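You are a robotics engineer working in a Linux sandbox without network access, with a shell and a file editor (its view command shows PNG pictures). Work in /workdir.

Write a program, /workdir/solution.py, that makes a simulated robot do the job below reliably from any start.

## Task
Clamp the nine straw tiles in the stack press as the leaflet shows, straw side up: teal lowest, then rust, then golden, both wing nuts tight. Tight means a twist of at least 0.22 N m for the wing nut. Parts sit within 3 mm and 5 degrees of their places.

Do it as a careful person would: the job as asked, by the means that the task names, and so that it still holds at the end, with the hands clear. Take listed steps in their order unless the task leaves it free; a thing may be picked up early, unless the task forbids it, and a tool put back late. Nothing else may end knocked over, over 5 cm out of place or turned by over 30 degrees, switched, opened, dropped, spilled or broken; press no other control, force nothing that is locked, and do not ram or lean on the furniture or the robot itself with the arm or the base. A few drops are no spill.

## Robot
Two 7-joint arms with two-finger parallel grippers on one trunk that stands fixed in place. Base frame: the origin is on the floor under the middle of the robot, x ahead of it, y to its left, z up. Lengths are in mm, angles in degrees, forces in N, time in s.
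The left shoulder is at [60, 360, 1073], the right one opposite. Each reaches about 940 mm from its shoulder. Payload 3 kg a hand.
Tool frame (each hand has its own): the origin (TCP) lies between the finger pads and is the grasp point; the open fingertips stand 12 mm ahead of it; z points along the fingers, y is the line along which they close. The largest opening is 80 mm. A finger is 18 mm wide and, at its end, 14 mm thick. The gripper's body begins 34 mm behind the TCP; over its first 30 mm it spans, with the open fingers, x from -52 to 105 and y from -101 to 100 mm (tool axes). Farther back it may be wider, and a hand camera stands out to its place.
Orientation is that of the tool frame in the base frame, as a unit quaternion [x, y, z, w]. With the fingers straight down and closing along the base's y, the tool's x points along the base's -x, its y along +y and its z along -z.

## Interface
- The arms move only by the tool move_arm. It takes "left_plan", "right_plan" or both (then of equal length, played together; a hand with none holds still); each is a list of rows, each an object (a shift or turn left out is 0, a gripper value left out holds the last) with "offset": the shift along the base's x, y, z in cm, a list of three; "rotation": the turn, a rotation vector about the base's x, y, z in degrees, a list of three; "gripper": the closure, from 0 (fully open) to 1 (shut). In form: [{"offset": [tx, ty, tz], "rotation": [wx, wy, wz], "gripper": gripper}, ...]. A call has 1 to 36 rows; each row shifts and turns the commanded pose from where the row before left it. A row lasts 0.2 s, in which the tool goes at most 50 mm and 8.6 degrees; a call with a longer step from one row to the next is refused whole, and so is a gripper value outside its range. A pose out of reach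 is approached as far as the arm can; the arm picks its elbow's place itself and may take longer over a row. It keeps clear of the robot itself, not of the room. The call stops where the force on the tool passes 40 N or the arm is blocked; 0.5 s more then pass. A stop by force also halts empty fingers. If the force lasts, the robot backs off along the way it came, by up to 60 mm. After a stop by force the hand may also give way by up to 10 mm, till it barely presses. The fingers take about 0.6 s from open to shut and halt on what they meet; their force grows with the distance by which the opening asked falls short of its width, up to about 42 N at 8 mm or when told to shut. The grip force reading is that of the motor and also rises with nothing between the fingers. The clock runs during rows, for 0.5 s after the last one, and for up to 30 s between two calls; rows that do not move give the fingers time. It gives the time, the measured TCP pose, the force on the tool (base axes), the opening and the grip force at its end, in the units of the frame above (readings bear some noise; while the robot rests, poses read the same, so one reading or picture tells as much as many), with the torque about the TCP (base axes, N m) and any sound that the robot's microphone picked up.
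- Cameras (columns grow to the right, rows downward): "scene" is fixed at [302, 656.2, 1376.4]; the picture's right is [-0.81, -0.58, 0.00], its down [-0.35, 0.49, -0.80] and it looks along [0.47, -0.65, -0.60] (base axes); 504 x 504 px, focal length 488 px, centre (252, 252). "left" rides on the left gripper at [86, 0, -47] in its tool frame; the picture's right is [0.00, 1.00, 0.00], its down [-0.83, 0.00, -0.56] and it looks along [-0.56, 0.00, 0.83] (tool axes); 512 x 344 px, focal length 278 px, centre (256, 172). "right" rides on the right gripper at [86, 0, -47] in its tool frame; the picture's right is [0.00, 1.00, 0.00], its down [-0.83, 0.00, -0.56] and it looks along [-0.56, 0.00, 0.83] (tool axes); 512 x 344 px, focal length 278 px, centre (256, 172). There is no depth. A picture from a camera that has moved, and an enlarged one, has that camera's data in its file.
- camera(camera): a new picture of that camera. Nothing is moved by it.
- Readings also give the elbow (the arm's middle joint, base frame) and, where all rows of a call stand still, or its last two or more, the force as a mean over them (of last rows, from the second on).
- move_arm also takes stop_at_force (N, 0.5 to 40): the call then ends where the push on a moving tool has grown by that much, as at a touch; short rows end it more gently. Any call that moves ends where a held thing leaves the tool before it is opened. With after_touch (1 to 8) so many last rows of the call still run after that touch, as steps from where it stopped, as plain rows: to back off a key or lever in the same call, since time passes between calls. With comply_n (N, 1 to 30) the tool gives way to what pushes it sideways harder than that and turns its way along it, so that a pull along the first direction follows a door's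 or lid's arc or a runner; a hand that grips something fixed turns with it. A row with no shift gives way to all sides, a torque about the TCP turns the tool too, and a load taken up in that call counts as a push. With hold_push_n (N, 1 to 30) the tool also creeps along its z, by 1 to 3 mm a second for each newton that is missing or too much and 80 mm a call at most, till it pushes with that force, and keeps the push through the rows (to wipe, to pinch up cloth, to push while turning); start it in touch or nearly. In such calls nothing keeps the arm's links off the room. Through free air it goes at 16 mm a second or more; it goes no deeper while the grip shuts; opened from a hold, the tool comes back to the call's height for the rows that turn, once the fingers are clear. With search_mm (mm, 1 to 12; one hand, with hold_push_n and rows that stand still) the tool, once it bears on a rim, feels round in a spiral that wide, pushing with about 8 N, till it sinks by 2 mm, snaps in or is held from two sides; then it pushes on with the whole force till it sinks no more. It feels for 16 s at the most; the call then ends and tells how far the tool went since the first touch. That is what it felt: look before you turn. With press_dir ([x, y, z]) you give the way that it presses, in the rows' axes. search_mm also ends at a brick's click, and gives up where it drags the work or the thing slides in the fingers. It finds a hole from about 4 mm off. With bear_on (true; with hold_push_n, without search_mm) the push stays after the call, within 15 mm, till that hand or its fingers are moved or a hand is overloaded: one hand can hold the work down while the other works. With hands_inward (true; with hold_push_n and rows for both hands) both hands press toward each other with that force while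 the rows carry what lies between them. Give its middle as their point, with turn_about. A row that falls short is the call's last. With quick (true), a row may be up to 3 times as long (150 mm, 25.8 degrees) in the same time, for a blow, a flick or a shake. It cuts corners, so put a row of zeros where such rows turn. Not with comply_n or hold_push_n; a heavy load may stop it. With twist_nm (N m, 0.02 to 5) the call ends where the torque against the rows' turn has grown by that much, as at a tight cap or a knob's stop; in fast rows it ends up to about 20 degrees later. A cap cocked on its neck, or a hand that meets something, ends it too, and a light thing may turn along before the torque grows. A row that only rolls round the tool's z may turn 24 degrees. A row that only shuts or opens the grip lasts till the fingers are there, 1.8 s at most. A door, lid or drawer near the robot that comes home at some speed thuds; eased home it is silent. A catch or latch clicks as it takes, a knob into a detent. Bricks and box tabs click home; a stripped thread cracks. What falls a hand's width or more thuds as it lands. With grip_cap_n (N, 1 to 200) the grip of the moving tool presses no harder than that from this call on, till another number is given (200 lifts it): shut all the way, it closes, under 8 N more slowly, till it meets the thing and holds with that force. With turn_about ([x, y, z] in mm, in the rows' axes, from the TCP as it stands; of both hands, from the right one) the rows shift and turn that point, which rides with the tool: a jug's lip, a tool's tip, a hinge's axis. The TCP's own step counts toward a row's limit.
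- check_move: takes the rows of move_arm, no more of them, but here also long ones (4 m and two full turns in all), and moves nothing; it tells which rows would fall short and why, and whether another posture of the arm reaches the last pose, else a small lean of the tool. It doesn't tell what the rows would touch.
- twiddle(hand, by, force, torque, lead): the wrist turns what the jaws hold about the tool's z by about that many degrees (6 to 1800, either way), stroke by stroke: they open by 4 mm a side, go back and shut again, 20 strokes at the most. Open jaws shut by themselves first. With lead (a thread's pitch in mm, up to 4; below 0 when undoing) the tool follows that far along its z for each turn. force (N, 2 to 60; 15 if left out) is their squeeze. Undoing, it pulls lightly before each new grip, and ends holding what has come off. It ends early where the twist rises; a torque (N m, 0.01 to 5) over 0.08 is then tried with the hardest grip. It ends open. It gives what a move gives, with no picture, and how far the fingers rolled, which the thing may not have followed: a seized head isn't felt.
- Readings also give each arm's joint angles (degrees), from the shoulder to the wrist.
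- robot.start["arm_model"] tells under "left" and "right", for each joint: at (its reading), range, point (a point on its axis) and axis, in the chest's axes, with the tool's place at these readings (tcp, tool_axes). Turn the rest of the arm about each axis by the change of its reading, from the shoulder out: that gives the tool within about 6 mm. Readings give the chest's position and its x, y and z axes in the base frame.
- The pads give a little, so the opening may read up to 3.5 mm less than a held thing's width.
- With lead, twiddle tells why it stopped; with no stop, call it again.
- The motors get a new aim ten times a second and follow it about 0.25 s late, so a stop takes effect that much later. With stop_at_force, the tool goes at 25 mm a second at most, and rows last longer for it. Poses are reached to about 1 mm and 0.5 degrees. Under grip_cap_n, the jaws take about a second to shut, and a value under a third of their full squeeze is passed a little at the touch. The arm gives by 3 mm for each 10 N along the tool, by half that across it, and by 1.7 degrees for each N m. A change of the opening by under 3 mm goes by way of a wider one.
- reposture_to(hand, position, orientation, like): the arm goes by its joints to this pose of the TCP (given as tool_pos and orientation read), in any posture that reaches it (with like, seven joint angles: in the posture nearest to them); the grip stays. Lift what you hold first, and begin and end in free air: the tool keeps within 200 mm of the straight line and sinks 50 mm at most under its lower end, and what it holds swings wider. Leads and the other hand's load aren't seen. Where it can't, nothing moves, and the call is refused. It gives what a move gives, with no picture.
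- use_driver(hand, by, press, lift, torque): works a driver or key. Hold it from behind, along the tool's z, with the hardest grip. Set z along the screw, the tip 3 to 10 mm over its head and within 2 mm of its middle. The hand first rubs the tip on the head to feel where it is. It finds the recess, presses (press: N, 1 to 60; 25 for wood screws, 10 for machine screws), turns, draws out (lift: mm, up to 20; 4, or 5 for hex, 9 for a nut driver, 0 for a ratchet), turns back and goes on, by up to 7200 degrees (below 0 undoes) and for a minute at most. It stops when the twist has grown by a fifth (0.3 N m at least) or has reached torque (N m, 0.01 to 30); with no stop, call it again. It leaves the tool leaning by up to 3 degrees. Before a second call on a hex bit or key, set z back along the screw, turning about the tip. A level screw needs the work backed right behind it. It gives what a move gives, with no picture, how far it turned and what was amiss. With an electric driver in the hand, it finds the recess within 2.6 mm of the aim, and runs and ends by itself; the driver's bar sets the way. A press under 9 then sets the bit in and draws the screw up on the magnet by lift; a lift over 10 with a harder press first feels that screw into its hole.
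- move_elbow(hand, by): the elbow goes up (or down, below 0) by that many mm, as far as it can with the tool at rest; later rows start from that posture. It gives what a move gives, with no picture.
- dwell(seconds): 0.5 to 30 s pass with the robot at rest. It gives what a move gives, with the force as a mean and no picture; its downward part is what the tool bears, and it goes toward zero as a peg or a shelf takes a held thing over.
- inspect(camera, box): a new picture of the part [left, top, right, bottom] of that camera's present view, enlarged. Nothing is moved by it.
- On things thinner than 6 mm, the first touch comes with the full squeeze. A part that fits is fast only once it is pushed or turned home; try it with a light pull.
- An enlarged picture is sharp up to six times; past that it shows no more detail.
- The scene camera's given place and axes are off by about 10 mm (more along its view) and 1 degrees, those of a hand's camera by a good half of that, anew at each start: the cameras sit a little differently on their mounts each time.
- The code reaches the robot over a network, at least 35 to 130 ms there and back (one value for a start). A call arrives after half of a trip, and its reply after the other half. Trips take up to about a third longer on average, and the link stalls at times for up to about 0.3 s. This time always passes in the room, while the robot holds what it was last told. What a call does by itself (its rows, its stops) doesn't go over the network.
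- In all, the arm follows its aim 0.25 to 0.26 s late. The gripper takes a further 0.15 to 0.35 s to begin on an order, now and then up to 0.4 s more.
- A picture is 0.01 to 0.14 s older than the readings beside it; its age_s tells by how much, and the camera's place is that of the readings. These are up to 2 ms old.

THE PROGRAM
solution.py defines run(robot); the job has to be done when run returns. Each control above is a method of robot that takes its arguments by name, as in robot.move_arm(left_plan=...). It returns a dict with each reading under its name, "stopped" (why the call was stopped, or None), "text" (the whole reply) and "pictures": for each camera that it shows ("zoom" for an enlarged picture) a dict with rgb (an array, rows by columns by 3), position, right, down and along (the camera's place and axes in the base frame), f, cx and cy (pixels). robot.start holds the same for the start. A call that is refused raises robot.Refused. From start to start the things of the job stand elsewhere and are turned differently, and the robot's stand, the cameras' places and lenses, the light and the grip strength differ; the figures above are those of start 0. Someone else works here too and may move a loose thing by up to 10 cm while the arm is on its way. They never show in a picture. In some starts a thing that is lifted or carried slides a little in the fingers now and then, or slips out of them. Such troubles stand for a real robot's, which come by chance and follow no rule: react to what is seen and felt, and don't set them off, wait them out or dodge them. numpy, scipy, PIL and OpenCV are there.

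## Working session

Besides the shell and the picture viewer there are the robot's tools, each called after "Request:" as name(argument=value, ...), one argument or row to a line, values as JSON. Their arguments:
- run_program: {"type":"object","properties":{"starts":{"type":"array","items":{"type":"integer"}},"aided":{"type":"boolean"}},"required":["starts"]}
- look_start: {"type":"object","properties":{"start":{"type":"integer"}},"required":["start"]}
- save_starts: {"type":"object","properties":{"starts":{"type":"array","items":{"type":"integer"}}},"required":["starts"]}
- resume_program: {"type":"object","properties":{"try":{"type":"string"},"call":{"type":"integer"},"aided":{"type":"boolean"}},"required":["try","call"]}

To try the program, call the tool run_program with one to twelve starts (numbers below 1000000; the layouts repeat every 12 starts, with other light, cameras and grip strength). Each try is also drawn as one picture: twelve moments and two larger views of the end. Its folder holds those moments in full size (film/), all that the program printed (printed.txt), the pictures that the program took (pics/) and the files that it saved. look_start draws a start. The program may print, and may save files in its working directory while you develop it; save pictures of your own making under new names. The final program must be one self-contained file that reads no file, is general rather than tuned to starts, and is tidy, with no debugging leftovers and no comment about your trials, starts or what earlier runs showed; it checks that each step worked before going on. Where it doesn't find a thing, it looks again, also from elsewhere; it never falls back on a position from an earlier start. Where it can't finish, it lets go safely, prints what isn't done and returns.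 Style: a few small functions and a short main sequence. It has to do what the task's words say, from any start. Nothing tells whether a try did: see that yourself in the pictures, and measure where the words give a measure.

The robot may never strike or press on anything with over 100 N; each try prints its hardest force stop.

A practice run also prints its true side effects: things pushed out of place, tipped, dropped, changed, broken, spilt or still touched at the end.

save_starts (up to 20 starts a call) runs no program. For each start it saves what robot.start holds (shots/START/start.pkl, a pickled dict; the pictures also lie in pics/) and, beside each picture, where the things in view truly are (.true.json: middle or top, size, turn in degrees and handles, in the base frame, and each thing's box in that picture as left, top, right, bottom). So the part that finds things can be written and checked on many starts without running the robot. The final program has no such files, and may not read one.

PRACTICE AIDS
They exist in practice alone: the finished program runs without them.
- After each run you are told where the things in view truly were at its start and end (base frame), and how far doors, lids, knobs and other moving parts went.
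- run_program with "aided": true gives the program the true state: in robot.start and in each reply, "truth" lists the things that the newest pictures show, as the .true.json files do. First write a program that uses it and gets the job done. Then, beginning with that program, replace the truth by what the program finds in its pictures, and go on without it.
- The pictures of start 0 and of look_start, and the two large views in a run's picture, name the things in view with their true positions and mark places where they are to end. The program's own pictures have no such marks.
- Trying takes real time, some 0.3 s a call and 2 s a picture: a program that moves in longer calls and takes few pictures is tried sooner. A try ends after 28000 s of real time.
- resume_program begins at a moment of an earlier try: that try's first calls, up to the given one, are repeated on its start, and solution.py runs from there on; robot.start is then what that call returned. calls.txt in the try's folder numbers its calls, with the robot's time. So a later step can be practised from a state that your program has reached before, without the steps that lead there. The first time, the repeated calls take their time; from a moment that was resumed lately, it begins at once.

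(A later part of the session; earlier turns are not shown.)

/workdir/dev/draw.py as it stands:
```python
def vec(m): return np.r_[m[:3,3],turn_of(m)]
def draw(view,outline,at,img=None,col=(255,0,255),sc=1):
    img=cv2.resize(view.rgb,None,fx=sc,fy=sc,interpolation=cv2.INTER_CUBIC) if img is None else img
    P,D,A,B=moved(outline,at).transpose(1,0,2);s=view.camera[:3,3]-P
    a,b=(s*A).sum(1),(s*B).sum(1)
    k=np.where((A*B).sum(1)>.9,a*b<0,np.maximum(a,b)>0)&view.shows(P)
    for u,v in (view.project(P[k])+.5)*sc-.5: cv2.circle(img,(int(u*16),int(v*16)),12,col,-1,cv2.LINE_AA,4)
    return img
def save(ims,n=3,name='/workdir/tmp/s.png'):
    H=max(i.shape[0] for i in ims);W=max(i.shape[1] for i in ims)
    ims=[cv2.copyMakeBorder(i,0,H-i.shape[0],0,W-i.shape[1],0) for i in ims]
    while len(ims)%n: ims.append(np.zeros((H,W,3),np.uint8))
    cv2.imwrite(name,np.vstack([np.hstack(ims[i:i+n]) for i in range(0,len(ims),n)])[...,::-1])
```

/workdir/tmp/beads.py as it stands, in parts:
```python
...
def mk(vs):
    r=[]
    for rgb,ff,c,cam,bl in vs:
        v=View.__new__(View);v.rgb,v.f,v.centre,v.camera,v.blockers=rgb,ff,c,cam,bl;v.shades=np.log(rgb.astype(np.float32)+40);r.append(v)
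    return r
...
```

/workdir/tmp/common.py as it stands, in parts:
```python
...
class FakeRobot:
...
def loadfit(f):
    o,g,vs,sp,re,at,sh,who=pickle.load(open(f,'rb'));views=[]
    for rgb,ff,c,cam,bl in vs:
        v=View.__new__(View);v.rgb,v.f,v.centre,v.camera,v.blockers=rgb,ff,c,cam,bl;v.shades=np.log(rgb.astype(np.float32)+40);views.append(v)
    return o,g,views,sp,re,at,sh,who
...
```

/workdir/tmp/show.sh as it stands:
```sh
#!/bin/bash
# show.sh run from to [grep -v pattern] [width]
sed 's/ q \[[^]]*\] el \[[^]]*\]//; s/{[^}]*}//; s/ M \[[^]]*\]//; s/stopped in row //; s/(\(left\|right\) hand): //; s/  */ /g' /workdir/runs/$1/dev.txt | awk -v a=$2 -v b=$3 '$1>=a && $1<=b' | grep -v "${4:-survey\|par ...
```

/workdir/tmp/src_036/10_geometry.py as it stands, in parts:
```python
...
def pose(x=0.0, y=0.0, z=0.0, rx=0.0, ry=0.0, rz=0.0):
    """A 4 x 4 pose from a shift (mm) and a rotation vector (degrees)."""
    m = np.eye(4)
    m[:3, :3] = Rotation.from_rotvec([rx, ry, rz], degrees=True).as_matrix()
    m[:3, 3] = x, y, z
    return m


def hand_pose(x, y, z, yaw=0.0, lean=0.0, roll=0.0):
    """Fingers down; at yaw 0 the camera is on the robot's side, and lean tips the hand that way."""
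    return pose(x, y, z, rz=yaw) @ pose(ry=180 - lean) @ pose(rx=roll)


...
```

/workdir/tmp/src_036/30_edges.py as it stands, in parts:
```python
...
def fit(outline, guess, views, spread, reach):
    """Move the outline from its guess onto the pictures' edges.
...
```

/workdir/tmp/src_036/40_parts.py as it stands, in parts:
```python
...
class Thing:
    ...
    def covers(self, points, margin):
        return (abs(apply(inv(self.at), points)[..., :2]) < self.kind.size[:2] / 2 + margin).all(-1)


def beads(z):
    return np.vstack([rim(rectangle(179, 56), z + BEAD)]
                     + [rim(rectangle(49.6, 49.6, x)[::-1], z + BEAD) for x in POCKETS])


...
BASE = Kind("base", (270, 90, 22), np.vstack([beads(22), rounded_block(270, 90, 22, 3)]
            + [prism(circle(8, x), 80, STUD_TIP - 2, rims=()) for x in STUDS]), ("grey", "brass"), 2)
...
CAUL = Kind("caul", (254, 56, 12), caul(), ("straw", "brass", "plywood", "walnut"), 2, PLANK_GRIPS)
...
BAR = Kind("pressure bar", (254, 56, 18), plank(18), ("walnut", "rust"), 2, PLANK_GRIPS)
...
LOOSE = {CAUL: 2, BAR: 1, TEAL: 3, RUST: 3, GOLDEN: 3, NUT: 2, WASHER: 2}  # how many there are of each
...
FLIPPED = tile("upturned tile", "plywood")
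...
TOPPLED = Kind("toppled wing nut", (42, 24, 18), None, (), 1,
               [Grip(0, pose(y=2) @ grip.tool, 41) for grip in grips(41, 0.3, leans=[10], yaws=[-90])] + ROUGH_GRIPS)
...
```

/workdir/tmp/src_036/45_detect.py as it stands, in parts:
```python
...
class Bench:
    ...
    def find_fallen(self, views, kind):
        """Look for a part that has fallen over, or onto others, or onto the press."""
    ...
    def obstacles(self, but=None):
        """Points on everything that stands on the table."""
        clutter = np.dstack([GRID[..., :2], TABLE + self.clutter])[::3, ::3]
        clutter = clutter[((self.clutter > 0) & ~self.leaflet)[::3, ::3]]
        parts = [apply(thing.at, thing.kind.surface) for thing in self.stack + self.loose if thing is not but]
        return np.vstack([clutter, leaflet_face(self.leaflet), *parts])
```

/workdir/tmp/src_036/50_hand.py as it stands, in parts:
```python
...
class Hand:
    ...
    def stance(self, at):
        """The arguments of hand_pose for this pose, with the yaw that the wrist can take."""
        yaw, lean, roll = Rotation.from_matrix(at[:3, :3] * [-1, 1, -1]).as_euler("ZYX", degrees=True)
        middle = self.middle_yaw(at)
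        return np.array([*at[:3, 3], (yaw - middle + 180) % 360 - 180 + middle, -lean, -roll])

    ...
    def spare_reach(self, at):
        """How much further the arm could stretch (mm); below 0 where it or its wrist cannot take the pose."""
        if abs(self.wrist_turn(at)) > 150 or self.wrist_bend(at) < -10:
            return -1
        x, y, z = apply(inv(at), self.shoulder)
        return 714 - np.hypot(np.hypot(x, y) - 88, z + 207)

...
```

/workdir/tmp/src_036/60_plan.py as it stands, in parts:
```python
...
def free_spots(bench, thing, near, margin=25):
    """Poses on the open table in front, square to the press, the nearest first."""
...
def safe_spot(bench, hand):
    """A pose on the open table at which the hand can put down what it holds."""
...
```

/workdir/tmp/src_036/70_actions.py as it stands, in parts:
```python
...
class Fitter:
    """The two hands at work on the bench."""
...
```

View /workdir/tmp/s.png

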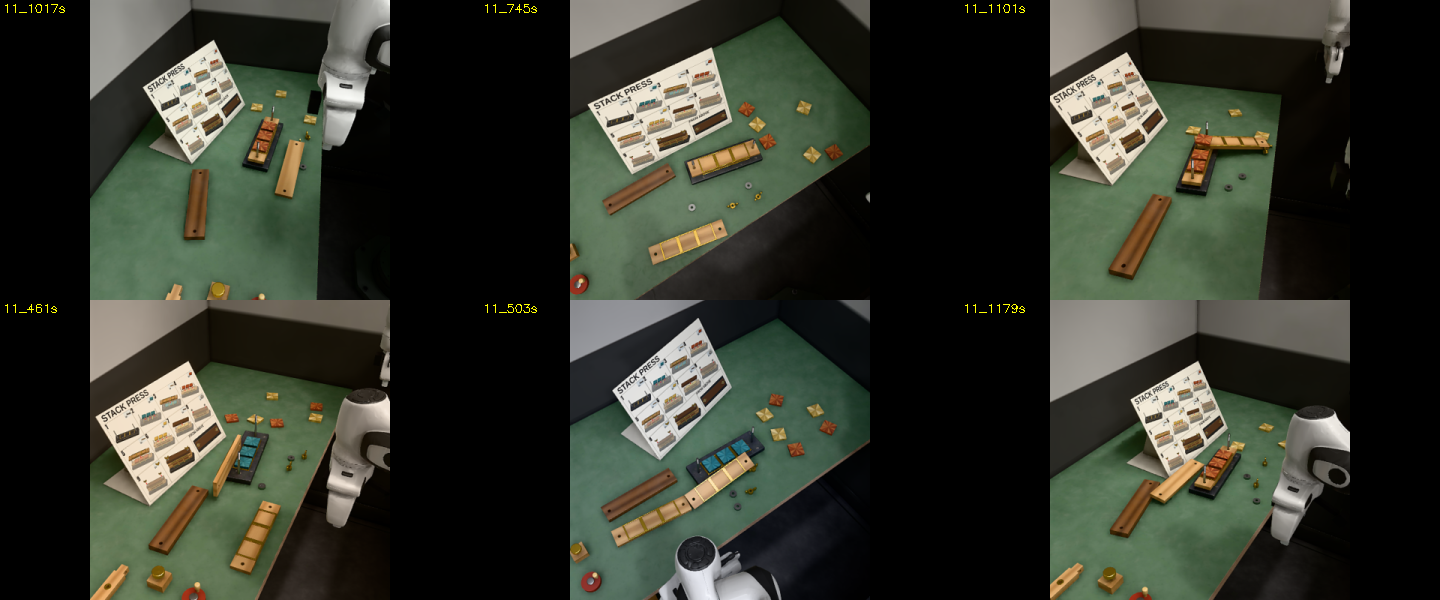

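```bash
cd /workdir && grep "TROUBLE\|put right\|DROP\| drag \|FALLEN\| match " runs/036_start400/dev.txt | sed -n '/DROP/,$p' | grep -v "TROUBLE dropped" | sed 's/  */ /g' | cut -c1-85 | head -16; awk '$1>1000' runs/036_start400/dev.txt | python3 -c "
import sys,re
for l in sys.stdin:
    m=re.search(r' F \[([^\]]*)\]',l)
    if m and max(abs(float(x)) for x in m.group(1).split()[:2])>9: print(re.sub(' +',' ',l)[:110])" | head -5; grep "measure_stack" runs/036_start400/dev.txt | sed 's/  */ /g; s/\[ /[/' | awk '{y=int($(NF-4)); if ((y-p)^2>9) print $1,$(NF-5),$(NF-4); p=y}'; tmp/show.sh 036_start452 407 420 "park\|survey" 120 | tail -5;  tmp/show.sh 036_start456 471 490 "park\|survey" 120 | uniq | tail -6
```

```text
1024.5 DROP washer 0.73
1088.8 TROUBLE the fingers met something
1124.0 TROUBLE the fingers met something
1162.3 TROUBLE the fingers met something
1198.2 TROUBLE the fingers met something
1244.9 TROUBLE the fingers met something
1289.0 DROP washer 1.00
1340.5 FALLEN? washer 167
1340.5 put right washer [ 830.7 -141.4 832.5 0. 0. 0. ]
1425.7 match 180 wing nut [624.2 -70. 740. -0. -0. 124. ] 0.91
1443.0 DROP wing nut 1.00
1459.6 match 183 wing nut [761.5 61.5 846. 0. -0. 118.3] 0.60
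1469.2 TROUBLE the wing nut was missed
1516.8 FALLEN? wing nut 184
1516.8 match 185 toppled wing nut [879. 149.9 740. 0. 0. 111. ] 0.60
1516.8 match 186 wing nut [759.8 24. 831.2 -0. 0. 54.2] 0.61
108.2 [794.8 -27.6
430.9 [795.8 -32.
 414.5 r take.shut_on 4 [ 763. -101.7 786.3 79.6 -9.7 -0.7] w 55.8 F [-0.1 0. 0.2] 
 416.3 r take.rise 6 [ 761.9 -102. 827.6 79.2 -9.8 -0.7] w 55.6 F [ 6.9 3.8 -7.5] 
 417.7 r set_down.go 18 [ 763.8 -101.5 898.3 79.4 -9.2 -0. ] w 44.2 F [-1.1 0.4 1.1] 4 the held thing left the tool; the
 417.7 TROUBLE the right hand did not get where it should (4 the held thing left the tool; the commanded pose is now the
 419.3 r recover.set_width 4 [ 763.6 -101.5 895.3 79.5 -9.2 -0. ] w 54.1 F [0.2 0. 0. ] 
 474.2 r take.settle 3 [712. 17.9 789.5 83.8 -20.6 24.6] w 65.7 F [-0.1 0. -0.3] 
 477.0 r take.move 11 [711.7 17.3 772.6 83.6 -20.5 24.4] w 65.7 F [-0.1 0.1 0. ] 
 478.8 r take.shut_on 4 [711.7 17.3 772.7 83.6 -20.5 24.4] w 56.1 F [-0.1 0.1 0.1] 
 480.6 r take.rise 6 [712.2 15.9 818.4 83.6 -20.6 24.3] w 56.1 F [-0.1 -0.1 -1.4] 
 480.6 TROUBLE there is no room for the caul
 489.8 l let_go.set_width 4 [400.5 339.7 959.1 0. -0.1 -0. ] w 80.0 F [-0.1 0.1 0.1] 
```

```bash
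cd /workdir && grep "measure_stack" runs/036_start400/dev.txt | sed 's/  */ /g; s/\[ /[/' | awk 'NR%4==0{printf "%d:%s,%s ", $1,$(NF-5),$(NF-4)}' | tr -d '['; echo; cat runs/036_start400/dev.txt | python3 -c "
import sys,re
for l in sys.stdin:
    m=re.search(r' F \[([^\]]*)\]',l)
    if m and max(abs(float(x)) for x in m.group(1).split()[:2])>14: print(re.sub(' +',' ',re.sub('{.*}','',l))[:100])" | head -6; tmp/show.sh 036_start400 1082 1089 "park\|survey" 125 | tail -6; tmp/show.sh 036_start400 1255 1285 "park\|survey\|\.go" 110 | grep "carry\|relay\|take.move"
```

```text
130:794.3,-27.5 183:794.8,-27.3 247:794.3,-26.5 337:794.6,-26.9 373:795.1,-27.9 483:797.6,-36.4 536:797.9,-34.4 581:796.2,-34. 629:796.5,-34.3 705:797.,-34.7 754:798.1,-36.6 802:795.4,-33.9 879:796.4,-34.4 1001:797.4,-35.6 1066:797.8,-36.3 1405:797.8,-35.1 
 394.7 l aim.go 21 [777.5 39.6 890.3 -74.2 -0.3 0.4] w 55.8 F [-9.9 23.1 4.2] M [0.14, 0.17, -0.59] 
 395.9 l aim.go 3 [778.1 27.7 875.8 -73.2 -0.1 -0.2] w 55.9 F [-10.5 21.9 2.2] M [0.1, 0.11, -0.65] 
 397.1 l aim.go 3 [778. 27.6 875.6 -73. -0.1 -0.2] w 55.9 F [-8.6 17.5 1.1] M [0.17, 0.13, -0.51] q 
1084.2 r take.settle 3 [703.8 92.5 769.3 -30.1 20.4 -0.2] w 34.0 F [-4.1 -0.3 8.1] 
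1085.3 r take.settle 3 [703.9 92.5 769.1 -30.1 20.6 -0.3] w 34.0 F [-3.7 -0.8 9.5] 
1086.5 r take.settle 3 [704.1 92.5 768.9 -30.2 20.6 -0.3] w 34.0 F [-7.5 -1.6 12.9] 
1087.7 r take.settle 3 [703.5 92.5 769. -29.7 20.2 -0.2] w 34.0 F [-7.8 -0.8 14.4] 
1088.8 r take.move 9 [703.7 92.9 767.8 -29.9 20.5 -0.5] w 34.0 F [-0.7 -0.4 -0.2] 2 the force on the tool changed by as much 
1088.8 TROUBLE the fingers met something
1273.4 carry washer right 21 [703.7 92. 755.7 -29. 20. 0. ] [ 828.2 -144.2 848.9 47.5 20. -0. ]
1278.4 r take.move 9 [703.7 91.8 754.9 -28.9 20. -0.3] w 33.7 F [-1.8 1.4 0.3] 
```

```bash
cd /workdir && tmp/show.sh 036_start400 397 412 "park\|survey" 115 | head -8; python3 - <<'E'
import glob,re,numpy as np
r=[]
for f in glob.glob('/workdir/runs/0[23]?_start*/dev.txt'):
    if f.split('/')[3]<'023': continue
    k=None
    for l in open(f):
        w=l.split()
        if len(w)>2 and w[1] in('carry','relay'): k=w[2] if w[2] in('caul','pressure') else None; got=[]
        if k and 'check_load' in l: got.append((float(l.split('share ')[1].split()[0]),eval(re.search(r'change (\[[^\]]*\])',l).group(1))[4]))
        elif k and got: r.append((round(abs(max(got)[1])),k[0],f.split('/')[3][-5:])); k=None
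print(len(r),np.bincount([x[0] for x in r]),sorted(r)[-14:])
E
```

```text
 397.1 l aim.go 3 [778. 27.6 875.6 -73. -0.1 -0.2] w 55.9 F [-8.6 17.5 1.1] 
 398.2 l aim.go 3 [777.6 27.5 876.1 -72.8 0. -0.2] w 55.9 F [-6.3 12.4 0.1] 
 399.5 l aim.go 3 [777.8 27.4 876.8 -72.8 0.1 -0.2] w 55.9 F [-3.5 7.4 0.1] 
 400.7 l aim.go 3 [777.7 27.5 876.5 -73.5 0.7 0.2] w 55.8 F [ 0.1 1.2 -1.5] 
 401.9 l aim.go 3 [777.6 29.5 877. -73.5 -0.5 -0.1] w 55.8 F [-0. -0.1 -1.2] 
 401.9 fit 51 check_load.refit change [0.85, 0.18, 1.52, 0.01, 0.78, -0.41] share 0.27 at [795.1 -28.8 864.2 0.9 1.
 401.9 fit 52 check_load.refit change [-8.53, 0.02, 4.37, -0.03, -3.75, -0.44] share 0.60 at [792.3 -19.9 867.1 -2.
 401.9 TROUBLE the caul sits badly in the fingers
190 [95 86  5  1  3] [(1, 'p', 'art23'), (1, 'p', 'art32'), (1, 'p', 'art35'), (1, 'p', 'art46'), (1, 'p', 'art57'), (2, 'c', 'art23'), (2, 'c', 'art44'), (2, 'c', 'art67'), (2, 'p', 'art63'), (2, 'p', 'rt102'), (3, 'p', 'rt104'), (4, 'c', 'art41'), (4, 'c', 'rt400'), (4, 'p', 'rt402')]
```

```bash
cd /workdir && cat > tmp/room.py <<'E'
exec(open('/workdir/tmp/common.py').read())
exec('def mk'+open('/workdir/tmp/beads.py').read().split('def mk')[1].split('cases=')[0])
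KK={k.name:k for k in (BASE,TOPPLED,FLIPPED,*LOOSE)};T=lambda ts:[Thing(KK[n],a) for n,a in ts]
F=Fitter(FakeRobot(900));b=F.bench
name,vs,st,lo,b.clutter,b.leaflet=pickle.load(open('/workdir/runs/036_start456/fallen044.pkl','rb'));b.stack,b.loose=T(st),T(lo)
b.find_fallen(mk(vs),CAUL);t=b.loose.pop();h=F.right;h.at=hand_pose(712,17,772,83,-20,24);h.width=56;h.load=Thing(CAUL,inv(h.at)@t.at)
print(h.stance(inv(h.load.at)))
for m in (25,15,8):
    S=list(free_spots(b,h.load,(600,-120,740),m));print(m,[s[:2,3].tolist() for s in S][:6],[round(h.spare_reach(s@pose(rz=r)@inv(h.load.at))) for s in S[:3] for r in (0,180)])
try: print(vec(safe_spot(b,h)))
except Trouble as e: print(e)
o=b.obstacles();print(o[Thing(CAUL,pose(600,260,740,rz=88)).covers(o,8)][::5][:8].tolist())
E
python3 tmp/room.py; grep -H "\.go \|\.settle " runs/03[46]_start*/dev.txt runs/029_start*/dev.txt | python3 -c "
import sys,re,collections
c=collections.Counter()
for l in sys.stdin:
    m=re.search(r' F \[([^\]]*)\]',l)
    if m:
        f=sum(float(x)**2 for x in m.group(1).split())**.5
        if f>5: k=(l[5:17],re.search(r' [lr] (\S+)',l).group(1)); c[k]=max(c[k],round(f))
print(dict(c))"
```

```text
[-46.13   0.99  15.62  -0.93 -19.31  -0.71]
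25 [[600.0, 240.0], [630.0, 240.0], [600.0, 270.0], [630.0, 270.0], [600.0, 300.0], [630.0, 300.0]] [-34, -1, -54, -1, -57, -1]
15 [[600.0, 240.0], [620.0, 240.0], [640.0, 240.0], [600.0, 260.0], [620.0, 260.0], [640.0, 260.0]] [-34, -1, -47, -1, -60, -1]
8 [[600.0, 225.0], [613.0, 225.0], [626.0, 225.0], [639.0, 225.0], [652.0, 225.0], [600.0, 238.0]] [-23, -1, -31, -1, -40, -1]
there is no room for the caul
[]
{('034_start107', 'take.settle'): 7, ('034_start84/', 'aim.go'): 17, ('034_start84/', 'aim.settle'): 5, ('036_start400', 'aim.go'): 25, ('036_start400', 'aim.settle'): 10, ('036_start400', 'take.settle'): 17, ('036_start402', 'take.settle'): 5, ('036_start454', 'aim.settle'): 44}
```

```bash
cd /workdir && cat > tmp/inplace.py <<'E'
exec(open('/workdir/tmp/common.py').read())
R={}
for d in glob.glob('/workdir/runs/03[46]_start*'):
    n=int(d.split('start')[-1])
    if 100<=n<200 or n>=450: continue
    L=open(d+'/dev.txt').read().split('\n'); z=0; last=''
    for i,l in enumerate(L):
        w=l.split()
        if len(w)<3: continue
        if w[1]=='STEP': z=int(w[2])
        if w[1]=='fit' and 'measure_stack' in l and z in (32,54,76) and last:
            o,g,vs,sp,re,at,sh,who=loadfit(d+'/fit%03d.pkl'%int(w[2])); k=BAR if z==76 else CAUL
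            R.setdefault((z,last),[]).append(fit(k.outline,g@pose(z=z),vs,(2,2,1,.1,.1,.5),3)[1]); last=''
        if w[1] in 'lr': last=w[2].split('.')[0]
for k,v in sorted(R.items()): print(k,len(v),np.percentile(v,[0,50,100]))
E
python3 tmp/inplace.py
```

```text
(32, 'preview') 15 [0.39 0.45 0.49]
(32, 'release') 14 [0.86 0.91 0.96]
(54, 'preview') 14 [0.43 0.54 0.61]
(54, 'release') 14 [0.82 0.92 0.96]
(76, 'preview') 15 [0.27 0.41 0.56]
(76, 'release') 14 [0.89 0.93 0.99]
```

```bash
cd /workdir; ls; ls src dev; cat dev/build.sh; cat tmp/ed.py; wc -l src/*
```

```text
__pycache__
dev
pics
runs
shots
solution.py
src
start0
tmp
dev:
build.sh
draw.py
e1.py
e2.py
e3.py
e4.py
e5.py
e6.py
e7.py
exp_lib.py
hooks.py
r.py
s75.pkl
variant
x.py
y.py

src:
10_geometry.py
20_view.py
30_edges.py
40_parts.py
45_detect.py
50_hand.py
60_plan.py
70_actions.py
80_nuts.py
90_main.py
#!/bin/bash
cd /workdir; cat src/[0-9]*.py "$@" > solution.py; python3 -m py_compile solution.py && wc -l solution.py
def sub(f, a, b):
    s = open(f).read(); assert s.count(a) >= 1, (f, a[:60]); open(f, 'w').write(s.replace(a, b, 1))
def between(f, a, z, b):
    s = open(f).read(); i = s.index(a); j = s.index(z, i) if z else len(s); open(f, 'w').write(s[:i] + b + s[j:])
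G,V,E,P,D,H,L,A,N,M=['/workdir/src/'+n+'.py' for n in '10_geometry 20_view 30_edges 40_parts 45_detect 50_hand 60_plan 70_actions 80_nuts 90_main'.split()]
K='/workdir/dev/hooks.py'
   76 src/10_geometry.py
   71 src/20_view.py
  119 src/30_edges.py
  111 src/40_parts.py
  237 src/45_detect.py
  205 src/50_hand.py
  125 src/60_plan.py
  324 src/70_actions.py
  108 src/80_nuts.py
   57 src/90_main.py
 1433 total
```

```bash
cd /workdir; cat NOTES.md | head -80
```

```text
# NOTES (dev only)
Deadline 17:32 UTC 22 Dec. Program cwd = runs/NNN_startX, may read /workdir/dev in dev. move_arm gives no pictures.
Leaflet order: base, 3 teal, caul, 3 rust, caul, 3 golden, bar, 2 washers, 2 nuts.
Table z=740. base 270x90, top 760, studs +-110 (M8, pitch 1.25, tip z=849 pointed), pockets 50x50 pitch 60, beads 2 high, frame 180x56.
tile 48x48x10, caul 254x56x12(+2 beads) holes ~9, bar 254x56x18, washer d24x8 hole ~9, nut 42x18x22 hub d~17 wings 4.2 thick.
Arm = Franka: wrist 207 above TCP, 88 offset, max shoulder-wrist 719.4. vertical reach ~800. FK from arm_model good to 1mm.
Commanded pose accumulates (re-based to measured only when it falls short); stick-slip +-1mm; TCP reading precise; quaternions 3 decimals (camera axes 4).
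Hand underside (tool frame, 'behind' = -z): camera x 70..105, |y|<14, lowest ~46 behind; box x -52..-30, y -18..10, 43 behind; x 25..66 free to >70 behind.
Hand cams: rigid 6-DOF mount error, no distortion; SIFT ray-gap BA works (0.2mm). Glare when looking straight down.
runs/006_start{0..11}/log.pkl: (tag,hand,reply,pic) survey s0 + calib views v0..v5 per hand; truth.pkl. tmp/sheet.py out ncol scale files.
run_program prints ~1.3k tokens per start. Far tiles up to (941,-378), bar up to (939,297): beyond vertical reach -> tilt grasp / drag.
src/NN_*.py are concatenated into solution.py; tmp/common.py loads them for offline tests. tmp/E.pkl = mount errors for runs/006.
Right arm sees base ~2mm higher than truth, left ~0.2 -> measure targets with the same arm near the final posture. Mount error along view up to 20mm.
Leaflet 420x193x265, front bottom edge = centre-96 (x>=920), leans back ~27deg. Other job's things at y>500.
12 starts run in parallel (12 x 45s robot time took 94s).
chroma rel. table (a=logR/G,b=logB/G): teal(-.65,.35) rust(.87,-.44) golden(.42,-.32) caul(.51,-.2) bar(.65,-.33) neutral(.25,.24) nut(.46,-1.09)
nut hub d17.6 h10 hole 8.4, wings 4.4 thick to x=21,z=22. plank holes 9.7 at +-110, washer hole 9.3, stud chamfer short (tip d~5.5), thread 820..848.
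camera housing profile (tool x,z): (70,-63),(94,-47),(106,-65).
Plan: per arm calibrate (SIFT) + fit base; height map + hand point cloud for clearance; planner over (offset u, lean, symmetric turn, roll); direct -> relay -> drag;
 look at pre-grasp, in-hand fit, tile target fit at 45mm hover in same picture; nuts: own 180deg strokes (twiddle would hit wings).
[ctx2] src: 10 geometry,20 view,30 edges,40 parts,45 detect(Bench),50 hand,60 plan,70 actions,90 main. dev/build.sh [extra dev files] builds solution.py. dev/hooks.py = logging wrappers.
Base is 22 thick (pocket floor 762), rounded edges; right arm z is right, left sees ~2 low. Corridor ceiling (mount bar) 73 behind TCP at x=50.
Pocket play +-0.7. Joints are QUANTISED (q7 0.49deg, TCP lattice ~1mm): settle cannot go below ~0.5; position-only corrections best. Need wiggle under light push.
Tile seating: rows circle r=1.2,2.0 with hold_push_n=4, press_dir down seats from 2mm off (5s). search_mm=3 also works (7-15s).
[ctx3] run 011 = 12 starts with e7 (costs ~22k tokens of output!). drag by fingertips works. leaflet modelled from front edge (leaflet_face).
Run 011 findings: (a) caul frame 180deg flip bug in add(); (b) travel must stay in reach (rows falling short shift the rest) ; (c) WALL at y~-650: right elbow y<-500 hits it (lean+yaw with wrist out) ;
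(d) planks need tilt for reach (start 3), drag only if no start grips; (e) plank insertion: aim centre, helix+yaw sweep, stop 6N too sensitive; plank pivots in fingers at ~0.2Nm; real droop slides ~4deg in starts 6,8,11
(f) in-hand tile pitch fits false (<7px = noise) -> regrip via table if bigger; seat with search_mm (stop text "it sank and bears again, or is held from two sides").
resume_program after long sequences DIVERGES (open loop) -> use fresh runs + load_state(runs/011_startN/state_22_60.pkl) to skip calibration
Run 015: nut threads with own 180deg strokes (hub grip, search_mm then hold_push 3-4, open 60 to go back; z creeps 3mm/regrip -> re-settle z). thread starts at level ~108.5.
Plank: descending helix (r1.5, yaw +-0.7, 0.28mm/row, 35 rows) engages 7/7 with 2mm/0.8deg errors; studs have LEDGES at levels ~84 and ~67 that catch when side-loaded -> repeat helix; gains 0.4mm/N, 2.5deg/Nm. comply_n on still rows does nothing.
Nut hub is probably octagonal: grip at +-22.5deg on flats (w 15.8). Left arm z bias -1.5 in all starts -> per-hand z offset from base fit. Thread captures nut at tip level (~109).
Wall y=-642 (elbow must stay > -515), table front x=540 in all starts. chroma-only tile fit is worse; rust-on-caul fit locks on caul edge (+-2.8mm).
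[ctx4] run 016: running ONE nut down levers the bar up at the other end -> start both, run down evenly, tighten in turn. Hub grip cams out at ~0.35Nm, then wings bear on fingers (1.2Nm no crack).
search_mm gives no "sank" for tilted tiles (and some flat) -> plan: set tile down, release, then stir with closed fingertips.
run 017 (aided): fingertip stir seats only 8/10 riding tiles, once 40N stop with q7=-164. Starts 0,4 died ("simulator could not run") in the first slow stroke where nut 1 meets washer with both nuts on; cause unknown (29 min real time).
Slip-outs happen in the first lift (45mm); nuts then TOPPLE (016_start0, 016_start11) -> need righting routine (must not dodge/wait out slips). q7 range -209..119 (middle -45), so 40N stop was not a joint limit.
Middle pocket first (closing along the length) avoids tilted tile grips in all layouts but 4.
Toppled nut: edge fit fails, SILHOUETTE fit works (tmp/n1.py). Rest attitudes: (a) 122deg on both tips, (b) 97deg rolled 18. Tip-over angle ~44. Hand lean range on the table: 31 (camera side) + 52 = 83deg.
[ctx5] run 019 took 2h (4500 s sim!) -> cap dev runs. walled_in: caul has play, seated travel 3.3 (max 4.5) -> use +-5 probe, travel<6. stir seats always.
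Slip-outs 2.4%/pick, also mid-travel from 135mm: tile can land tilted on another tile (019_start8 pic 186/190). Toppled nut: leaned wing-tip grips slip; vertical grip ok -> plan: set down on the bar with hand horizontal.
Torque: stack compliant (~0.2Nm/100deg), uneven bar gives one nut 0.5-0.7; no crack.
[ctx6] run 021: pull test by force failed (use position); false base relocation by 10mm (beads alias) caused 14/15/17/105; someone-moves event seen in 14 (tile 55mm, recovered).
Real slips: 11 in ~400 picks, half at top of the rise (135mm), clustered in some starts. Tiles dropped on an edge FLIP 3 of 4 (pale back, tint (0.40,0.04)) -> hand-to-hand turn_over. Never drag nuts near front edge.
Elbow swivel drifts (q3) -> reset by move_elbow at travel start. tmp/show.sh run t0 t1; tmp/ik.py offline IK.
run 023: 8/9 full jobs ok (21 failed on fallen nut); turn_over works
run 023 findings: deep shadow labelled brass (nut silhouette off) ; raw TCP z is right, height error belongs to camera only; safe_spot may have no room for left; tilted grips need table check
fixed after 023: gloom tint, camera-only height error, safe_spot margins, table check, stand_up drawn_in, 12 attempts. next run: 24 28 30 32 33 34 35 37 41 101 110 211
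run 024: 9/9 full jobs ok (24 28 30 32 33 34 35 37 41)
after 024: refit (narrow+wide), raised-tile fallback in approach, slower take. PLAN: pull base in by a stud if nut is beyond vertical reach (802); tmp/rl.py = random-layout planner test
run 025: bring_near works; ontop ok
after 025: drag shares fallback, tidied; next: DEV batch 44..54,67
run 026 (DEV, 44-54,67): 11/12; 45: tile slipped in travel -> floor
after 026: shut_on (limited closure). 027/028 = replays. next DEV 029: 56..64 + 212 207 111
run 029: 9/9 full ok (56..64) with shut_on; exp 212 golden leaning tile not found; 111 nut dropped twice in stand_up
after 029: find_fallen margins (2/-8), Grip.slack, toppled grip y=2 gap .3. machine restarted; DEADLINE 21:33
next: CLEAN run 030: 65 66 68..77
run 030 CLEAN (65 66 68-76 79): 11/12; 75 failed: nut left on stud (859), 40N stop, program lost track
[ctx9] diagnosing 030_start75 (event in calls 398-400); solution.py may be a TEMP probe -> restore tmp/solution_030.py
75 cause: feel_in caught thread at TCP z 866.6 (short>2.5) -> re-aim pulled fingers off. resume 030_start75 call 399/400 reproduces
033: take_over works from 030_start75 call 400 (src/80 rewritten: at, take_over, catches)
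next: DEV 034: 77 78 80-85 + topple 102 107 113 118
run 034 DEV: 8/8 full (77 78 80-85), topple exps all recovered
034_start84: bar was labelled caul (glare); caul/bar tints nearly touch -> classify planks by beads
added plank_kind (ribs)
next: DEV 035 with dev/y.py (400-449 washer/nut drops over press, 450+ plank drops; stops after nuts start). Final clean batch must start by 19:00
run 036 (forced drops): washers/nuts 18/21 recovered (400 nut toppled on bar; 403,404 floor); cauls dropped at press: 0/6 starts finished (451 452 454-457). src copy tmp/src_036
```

```bash
cd /workdir; cat src/50_hand.py src/60_plan.py
```

```text
# ---------------------------------------------------------------- the hands

# The gripper behind its fingers, as boxes in the tool frame: body (two), lug, camera (two), its mount, wrist.
GRIPPER = [[(-24, -104, -50), (23, 104, -31)], [(-33, -104, -110), (33, 104, -50)],
           [(-55, -21, -110), (-24, 21, -40)], [(68, -17, -71), (109, 17, -53)], [(81, -17, -71), (103, 17, -44)],
           [(23, -25, -110), (109, 25, -71)], [(-60, -60, -260), (60, 60, -100)]]


def fingers(width):
    """Boxes round both fingers: their ends and their thicker roots."""
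    right = np.array([[(-9, width / 2, -12), (9, width / 2 + 14, 12)],
                      [(-11, width / 2, -34), (11, width / 2 + 26, -12)]])
    return [*right, *np.sort(right * [1, -1, 1], axis=1)]


def clearance(at, boxes, points):
    """How far boxes that ride with the tool stay from the points, with the tool at this pose."""
    local = apply(inv(at), points)
    boxes = np.array(boxes, float)
    near = ((local > boxes.min((0, 1)) - 30) & (local < boxes.max((0, 1)) + 30)).all(1)
    return distance_to(boxes, local[near])


class Hand:
    """One arm with its gripper and camera. load is the held part, with its pose in the tool frame."""

    def __init__(self, robot, side):
        self.robot, self.side, self.sign = robot, side, {"left": 1, "right": -1}[side]
        self.shoulder = np.add(robot.start["chest position"], robot.start["arm_model"][side]["point"][0])
        self.mount_error, self.height_error, self.load = np.eye(4), np.eye(4), None
        self.note(robot.start)
        self.asked = self.width

    def note(self, reply):
        self.at = pose(*reply[f"{self.side}_tool_pos"])
        self.at[:3, :3] = Rotation.from_quat(reply[f"{self.side}_orientation"]).as_matrix()
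        self.width = reply[f"{self.side}_width"]
        self.force = np.array(reply.get(f"{self.side}_mean force", reply[f"{self.side}_ft_force"]))
        self.moment, self.swivel = np.array(reply[f"{self.side}_moment"]), reply[f"{self.side}_joint angles"][2]
        return reply["stopped"]

    def look(self):
        picture = self.robot.camera(camera=self.side)["pictures"][self.side]
        view = View(picture, [(self.at, box + [[-2], [2]]) for box in fingers(self.width + 2)])
        view.camera = self.height_error @ view.stated @ self.mount_error
        return view

    def middle_yaw(self, at):
        """The yaw at which the last joint is in the middle of its range."""
        x, y, _ = at[:3, 3] - self.shoulder
        return np.degrees(np.arctan2(y, x)) - 45 * self.sign

    def stance(self, at):
        """The arguments of hand_pose for this pose, with the yaw that the wrist can take."""
        yaw, lean, roll = Rotation.from_matrix(at[:3, :3] * [-1, 1, -1]).as_euler("ZYX", degrees=True)
        middle = self.middle_yaw(at)
        return np.array([*at[:3, 3], (yaw - middle + 180) % 360 - 180 + middle, -lean, -roll])

    def wrist_turn(self, at):
        """How far the last joint is from the middle of its range."""
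        return self.stance(at)[3] - self.middle_yaw(at)

    def wrist_bend(self, at):
        """The angle from the forearm down to the tool, in the arm's upright plane and with the elbow up."""
        outward = (at[:3, 3] - self.shoulder) * [1, 1, 0]
        plane = np.array([outward / norm(outward), (0, 0, 1)])
        along, wrist = plane @ at[:3, 2], plane @ (apply(at, [0, 0, -207]) - self.shoulder)
        wrist += 88 * along[::-1] * [1, -1] / norm(along)
        elbow = np.arccos(min(1, (393 ** 2 - 327 ** 2 + wrist @ wrist) / (2 * 393 * norm(wrist))))
        return np.degrees(np.arctan2(*wrist[::-1]) - elbow - np.arctan2(*along[::-1]))

    def spare_reach(self, at):
        """How much further the arm could stretch (mm); below 0 where it or its wrist cannot take the pose."""
        if abs(self.wrist_turn(at)) > 150 or self.wrist_bend(at) < -10:
            return -1
        x, y, z = apply(inv(at), self.shoulder)
        return 714 - np.hypot(np.hypot(x, y) - 88, z + 207)

    def play(self, rows, **options):
        """Run the rows; gives why they were stopped, if they were."""
        for first in range(0, len(rows), 36):
            stop = self.note(self.robot.move_arm(**{f"{self.side}_plan": rows[first:first + 36]}, **options))
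            if stop:
                return stop
        return None

    def between(self, start, end, step=40):
        a, b = self.stance(start), self.stance(end)
        return np.linspace(a, b, 2 + int(max(norm((b - a)[:3]) / step, norm((b - a)[3:]) / 7)))

    def move(self, end, step=40, **options):
        return self.play(rows_through(self.between(self.at, end, step)), **options)

    def settle(self, end, tolerance=0.6, point=(0, 0, 0)):
        """Go to the pose and trim a point of the tool, as finely as the joints' steps allow; gives its miss (mm)."""
        for _ in range(6):
            miss = apply(end, point) - apply(self.at, point)
            if gap(self.at, end)[1] > 0.5 or norm(miss) > 20:
                stop = self.move(end, 25)
            elif norm(miss * [1, 1, 0.6]) > tolerance:
                stop = self.play([{"offset": (miss / 10).tolist()}, {}, {}])
            else:
                break
            if stop:
                raise Trouble(f"the {self.side} hand was stopped ({stop})")
        return norm(apply(end, point) - apply(self.at, point))

    def rise(self, height):
        return self.move(pose(z=height) @ self.at, 15)

    def bear_down(self, force, path=(), rest=3, **options):
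        """Press down lightly while following a level path (mm, from where the hand is)."""
        steps = np.diff([(0, 0), *path], axis=0) / 10
        rows = [{}] * rest + [{"offset": [x, y, 0]} for x, y in steps.tolist()] + [{}] * 2
        return self.play(rows, hold_push_n=force, press_dir=[0, 0, -1], **options)

    def feel_in(self):
        """Feel round till the held part sits in its pocket or on its stud; tells whether it does."""
        return "sank" in (self.bear_down(4, search_mm=4) or "")

    def feel_wall(self, way):
        """Slide the held tile in this level direction till it meets its pocket's wall; tells whether it does."""
        for _ in range(5):
            self.bear_down(4, [1.5 * way], rest=0)
            if self.force[:2] @ way < -5:
                self.bear_down(4, [-2 * way], rest=0)
                return True
        self.bear_down(4, [-3.75 * way, -7.5 * way], rest=0)
        return False

    def seat(self):
        """Stir the held tile into its pocket; tells whether its lowest edges then meet the pocket's walls."""
        ways = [axis[:2] * (1 if axis[2] < 0 else -1) for axis in (self.at @ self.load.at)[:3, :2].T]
        for width in (3.6, 5, 6.4):
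            self.bear_down(4, [*circle(width - 1.2, count=9), *circle(width, count=11), (0, 0)], rest=7)
            if all(self.feel_wall(way) or self.feel_wall(-way) for way in ways):
                return True
        return False

    def wriggle_down(self):
        """Sink by a centimetre in small circles and swings, then give way to what pushes from the side."""
        force, moment, count = self.force, self.moment, np.arange(34)
        swell = np.minimum(1, np.minimum(count, count[::-1]) / 3)
        path = np.zeros((len(count), 6))
        path[:, :4] = np.c_[1.5 * swell * np.cos(count * np.pi / 4), 1.5 * swell * np.sin(count * np.pi / 4),
                            -count / 3, 0.7 * swell * np.sin(count * np.pi / 3)]
        if not self.play(rows_through(self.stance(self.at) + path), stop_at_force=15):
            x, y, _ = np.clip(0.04 * (self.force - force), -0.2, 0.2).tolist()
            turn = float(np.clip(2.5 * (self.moment - moment)[2], -1, 1))
            self.play([{"offset": [x, y, 0], "rotation": [0, 0, turn]}, {}, {}])

    def roll(self, angle, step, **options):
        """Turn about the upright by this many degrees, in rows of about step degrees."""
        count = int(np.ceil(abs(angle) / step))
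        return self.play([{"rotation": [0, 0, angle / count]}] * count + [{}] * 2, **options)

    def drawn_in(self, stance):
        """The stance, brought as much nearer to the shoulder as its reach asks."""
        inward = np.r_[self.shoulder[:2] - stance[:2], 0, 0, 0, 0]
        return stance + inward / norm(inward) * 1.2 * max(0, -self.spare_reach(hand_pose(*stance)))

    def travel(self, end, obstacles):
        """Go up as far as is needed to clear the obstacles, across, and down to the pose."""
        if abs(self.swivel) > 25:
            self.note(self.robot.move_elbow(hand=self.side, by=100))
        boxes = GRIPPER + fingers(self.width)
        if self.load:
            corners = apply(self.load.at, corners_of(self.load.kind.boxes))
            boxes.append([corners.min(0), corners.max(0)])
        line = self.between(self.at, end, 30)
        for height in np.arange(TABLE + 50, 1150, 10):
            path = np.array([self.drawn_in(np.r_[x, y, max(z, height), turn]) for x, y, z, *turn in line])
            if all(clearance(hand_pose(*stance), boxes, obstacles) > 18 for stance in path):
                break
        stop = self.play(rows_through(self.between(self.at, hand_pose(*path[0]))) + rows_through(path))
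        if stop or gap(self.at, hand_pose(*path[-1]))[0] > 10 or self.settle(end, 2) > 6:
            raise Trouble(f"the {self.side} hand did not get where it should ({stop})")

    def set_width(self, width):
        self.asked = float(np.clip(width, 0, 80))
        return self.play([{"gripper": 1 - self.asked / 80}] + [{}] * 3)

    def shut_on(self, narrowest, widest):
        """Grip with full force but no further, so as not to pinch a sliding part; tells whether the width is right."""
        return not self.set_width(narrowest - 7) and narrowest < self.width < widest

    def holds(self):
        return self.width > self.asked + 3

    def twist(self):
        """The torque about the upright, as a mean of several readings."""
        readings = []
        for _ in range(4):
            self.play([{}])
            readings.append(self.moment[2])
        return np.mean(readings)


def rows_through(stances):
    """Rows from stance to stance, and a rest at the end."""
    poses = [hand_pose(*stance) for stance in stances]
    return [{"offset": ((b - a)[:3, 3] / 10).tolist(), "rotation": turn_of(b @ inv(a)).tolist()}
            for a, b in zip(poses, poses[1:])] + [{}] * 2


# ---------------------------------------------------------------- choosing grips

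OPEN_BY, SHUT = 10, 5
Way = namedtuple("Way", "cost at")  # at: the one of the part's like poses to which the grip is fitted
Carry = namedtuple("Carry", "cost hand grip thing start end final", defaults=[True])


def best_way(hand, kind, grip, at, obstacles, tilts):
    """The cheapest way for the hand to hold a part at this place, if there is any."""
    boxes, ways = GRIPPER + fingers(grip.span + OPEN_BY), []
    for turn, tilt in product(np.arange(kind.turns) * 360 / kind.turns, tilts):
        part = at @ pose(rz=turn) @ pose(z=0.5 * kind.size[1] * np.radians(abs(tilt)), rx=tilt)
        tool = part @ grip.tool
        spare = hand.spare_reach(tool)
        feasible = spare >= 0 and apply(tool, corners_of(boxes))[:, 2].min() > TABLE
        room = clearance(tool, boxes, obstacles) if feasible else 0
        if room > 1.5:
            twist = abs(hand.wrist_turn(tool))
            wallward = max(0, -apply(tool, [0, 0, -207])[1] - 420)
            cost = 40 / min(room, 10) + max(0, 12 - spare) / 2 + 3 * abs(tilt) + twist / 100 + wallward / 4
            ways.append(Way(cost, part))
    return min(ways, key=lambda way: way.cost, default=None)


def ways_at(hands, kind, at, obstacles, tilts=(0,)):
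    """The best way for each hand and each numbered grip that works at this place."""
    floor = Thing(kind, at).corners()[:, 2].min()
    obstacles = obstacles[(obstacles[:, 2] > floor + 3) & (norm(obstacles[:, :2] - at[:2, 3], axis=1) < 300)]
    ways = {(hand, number): best_way(hand, kind, grip, at, obstacles, tilts)
            for hand in hands if norm(at[:3, 3] - hand.shoulder) < 1050 for number, grip in enumerate(kind.grips)}
    return {key: way for key, way in ways.items() if way}


def cheapest(thing, starts, ends):
    """The cheapest carry with a hand and a grip that work at both ends, if there is any."""
    carries = []
    for (hand, number), start in starts.items():
        if (hand, number) in ends:
            grip, end = thing.kind.grips[number], ends[hand, number]
            carries.append(Carry(grip.cost + start.cost + end.cost, hand, grip, thing, start.at, end.at))
    return min(carries, key=lambda carry: carry.cost, default=None)


def free_spots(bench, thing, near, margin=25):
    """Poses on the open table in front, square to the press, the nearest first."""
    obstacles, yaw = bench.obstacles(thing), yaw_of(bench.stack[0].at)
    places = level_grid((600, 800), (-360, 391), TABLE, margin + 5).reshape(-1, 3)
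    for place in sorted(places, key=lambda place: norm(place - near)):
        if not Thing(thing.kind, pose(*place, rz=yaw)).covers(obstacles, margin).any():
            yield pose(*place, rz=yaw)


def plan_carry(bench, hands, thing, ends):
    """A carry straight to the press or, if that is better, to a spot from where there is one; else None."""
    obstacles = bench.obstacles(thing)
    starts = ways_at(hands, thing.kind, thing.at, obstacles)
    direct = cheapest(thing, starts, ends)
    limit = direct.cost - 25 if direct else np.inf
    if not starts or limit < min(way.cost for way in ends.values()) + 8:
        return direct
    relays = []
    for spot in islice(free_spots(bench, thing, thing.at[:3, 3]), 80):
        there = ways_at(hands, thing.kind, spot, obstacles)
        first, second = cheapest(thing, starts, there), cheapest(thing, there, ends)
        if first and second and second.cost < limit:
            relays.append(first._replace(cost=first.cost + second.cost + 100, final=False))
        if len(relays) == 5:
            break
    return min(relays, key=lambda carry: carry.cost, default=direct)


def homeward(hand, thing):
    """The direction from a part to the hand's shoulder, as a yaw."""
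    return hand.middle_yaw(thing.at) - 135 * hand.sign


def can_touch(hand, tool, obstacles):
    return (hand.spare_reach(tool) > 6 and apply(tool, corners_of(GRIPPER))[:, 2].min() > TABLE + 10
            and clearance(tool, GRIPPER + fingers(SHUT), obstacles) > 6)


def touches(hand, thing, obstacles):
    """Poses of the tool with the fingertips on top of a part, the handiest first."""
    offsets = (0, -0.32, 0.32)
    stances = product(offsets, offsets, range(-60, 61, 15), range(10, 46, 5), range(-165, 181, 15))
    for x, y, turn, lean, spin in sorted(stances, key=lambda stance: np.abs(stance) @ (80, 80, 0.5, 1, 1)):
        tool = hand_pose(0, 0, 0, homeward(hand, thing) + turn, -lean) @ pose(rz=spin)
        tips = apply(tool, corners_of(fingers(SHUT)))
        contact = tips[tips[:, 2] < tips[:, 2].min() + 0.1].mean(0)
        tool = pose(*apply(thing.at, [x, y, 1] * thing.kind.size) - contact) @ tool
        if can_touch(hand, tool, obstacles):
            yield tool


def plan_drag(bench, hand, thing):
    """For a part that cannot be gripped where it lies: the tool's pose on it, and a shift to a better place."""
    obstacles, drags = bench.obstacles(thing), []
    for distance, turn in product(range(20, 151, 10), range(-90, 91, 15)):
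        shift = apply(pose(rz=homeward(hand, thing) + turn), [distance, 0, 0])
        met = np.any([Thing(thing.kind, pose(*part) @ thing.at).covers(obstacles, 3)
                      for part in np.linspace(0.2 * shift, shift, 5)], 0)
        if not (obstacles[met, 2] > TABLE + 20).any() and thing.at[0, 3] + shift[0] > 600:
            drags.append((distance + abs(turn) / 3 + 200 * met.any(), *shift))
    tools = list(islice(touches(hand, thing, obstacles), 20))
    for shares in ((1, 0.6), (1,)):  # best is a shift that also serves if the part falls short
        shifts = (shift for shift in np.reshape(sorted(drags), (-1, 4))[:, 1:]
                  if all(ways_at([hand], thing.kind, pose(*s * shift) @ thing.at, obstacles) for s in shares))
        for shift, tool in product(islice(shifts, 5), tools):
            if all(can_touch(hand, pose(*part) @ tool, obstacles) for part in np.linspace(0.25 * shift, shift, 4)):
                return tool, shift[:2]
    raise Trouble(f"the {thing.kind.name} lies where it cannot be gripped")


def safe_spot(bench, hand):
    """A pose on the open table at which the hand can put down what it holds."""
    kind, obstacles = hand.load.kind, bench.obstacles()
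    grip = Grip(0, inv(hand.load.at), hand.width)
    for margin, limit in ((25, 8), (15, 12), (8, 40)):
        for spot, turn in product(free_spots(bench, hand.load, (600, 120 * hand.sign, TABLE), margin), (0, 180)):
            way = best_way(hand, kind, grip, spot @ pose(rz=turn), obstacles, (0,))
            if way and way.cost < limit:
                return way.at
    raise Trouble(f"there is no room for the {kind.name}")
```

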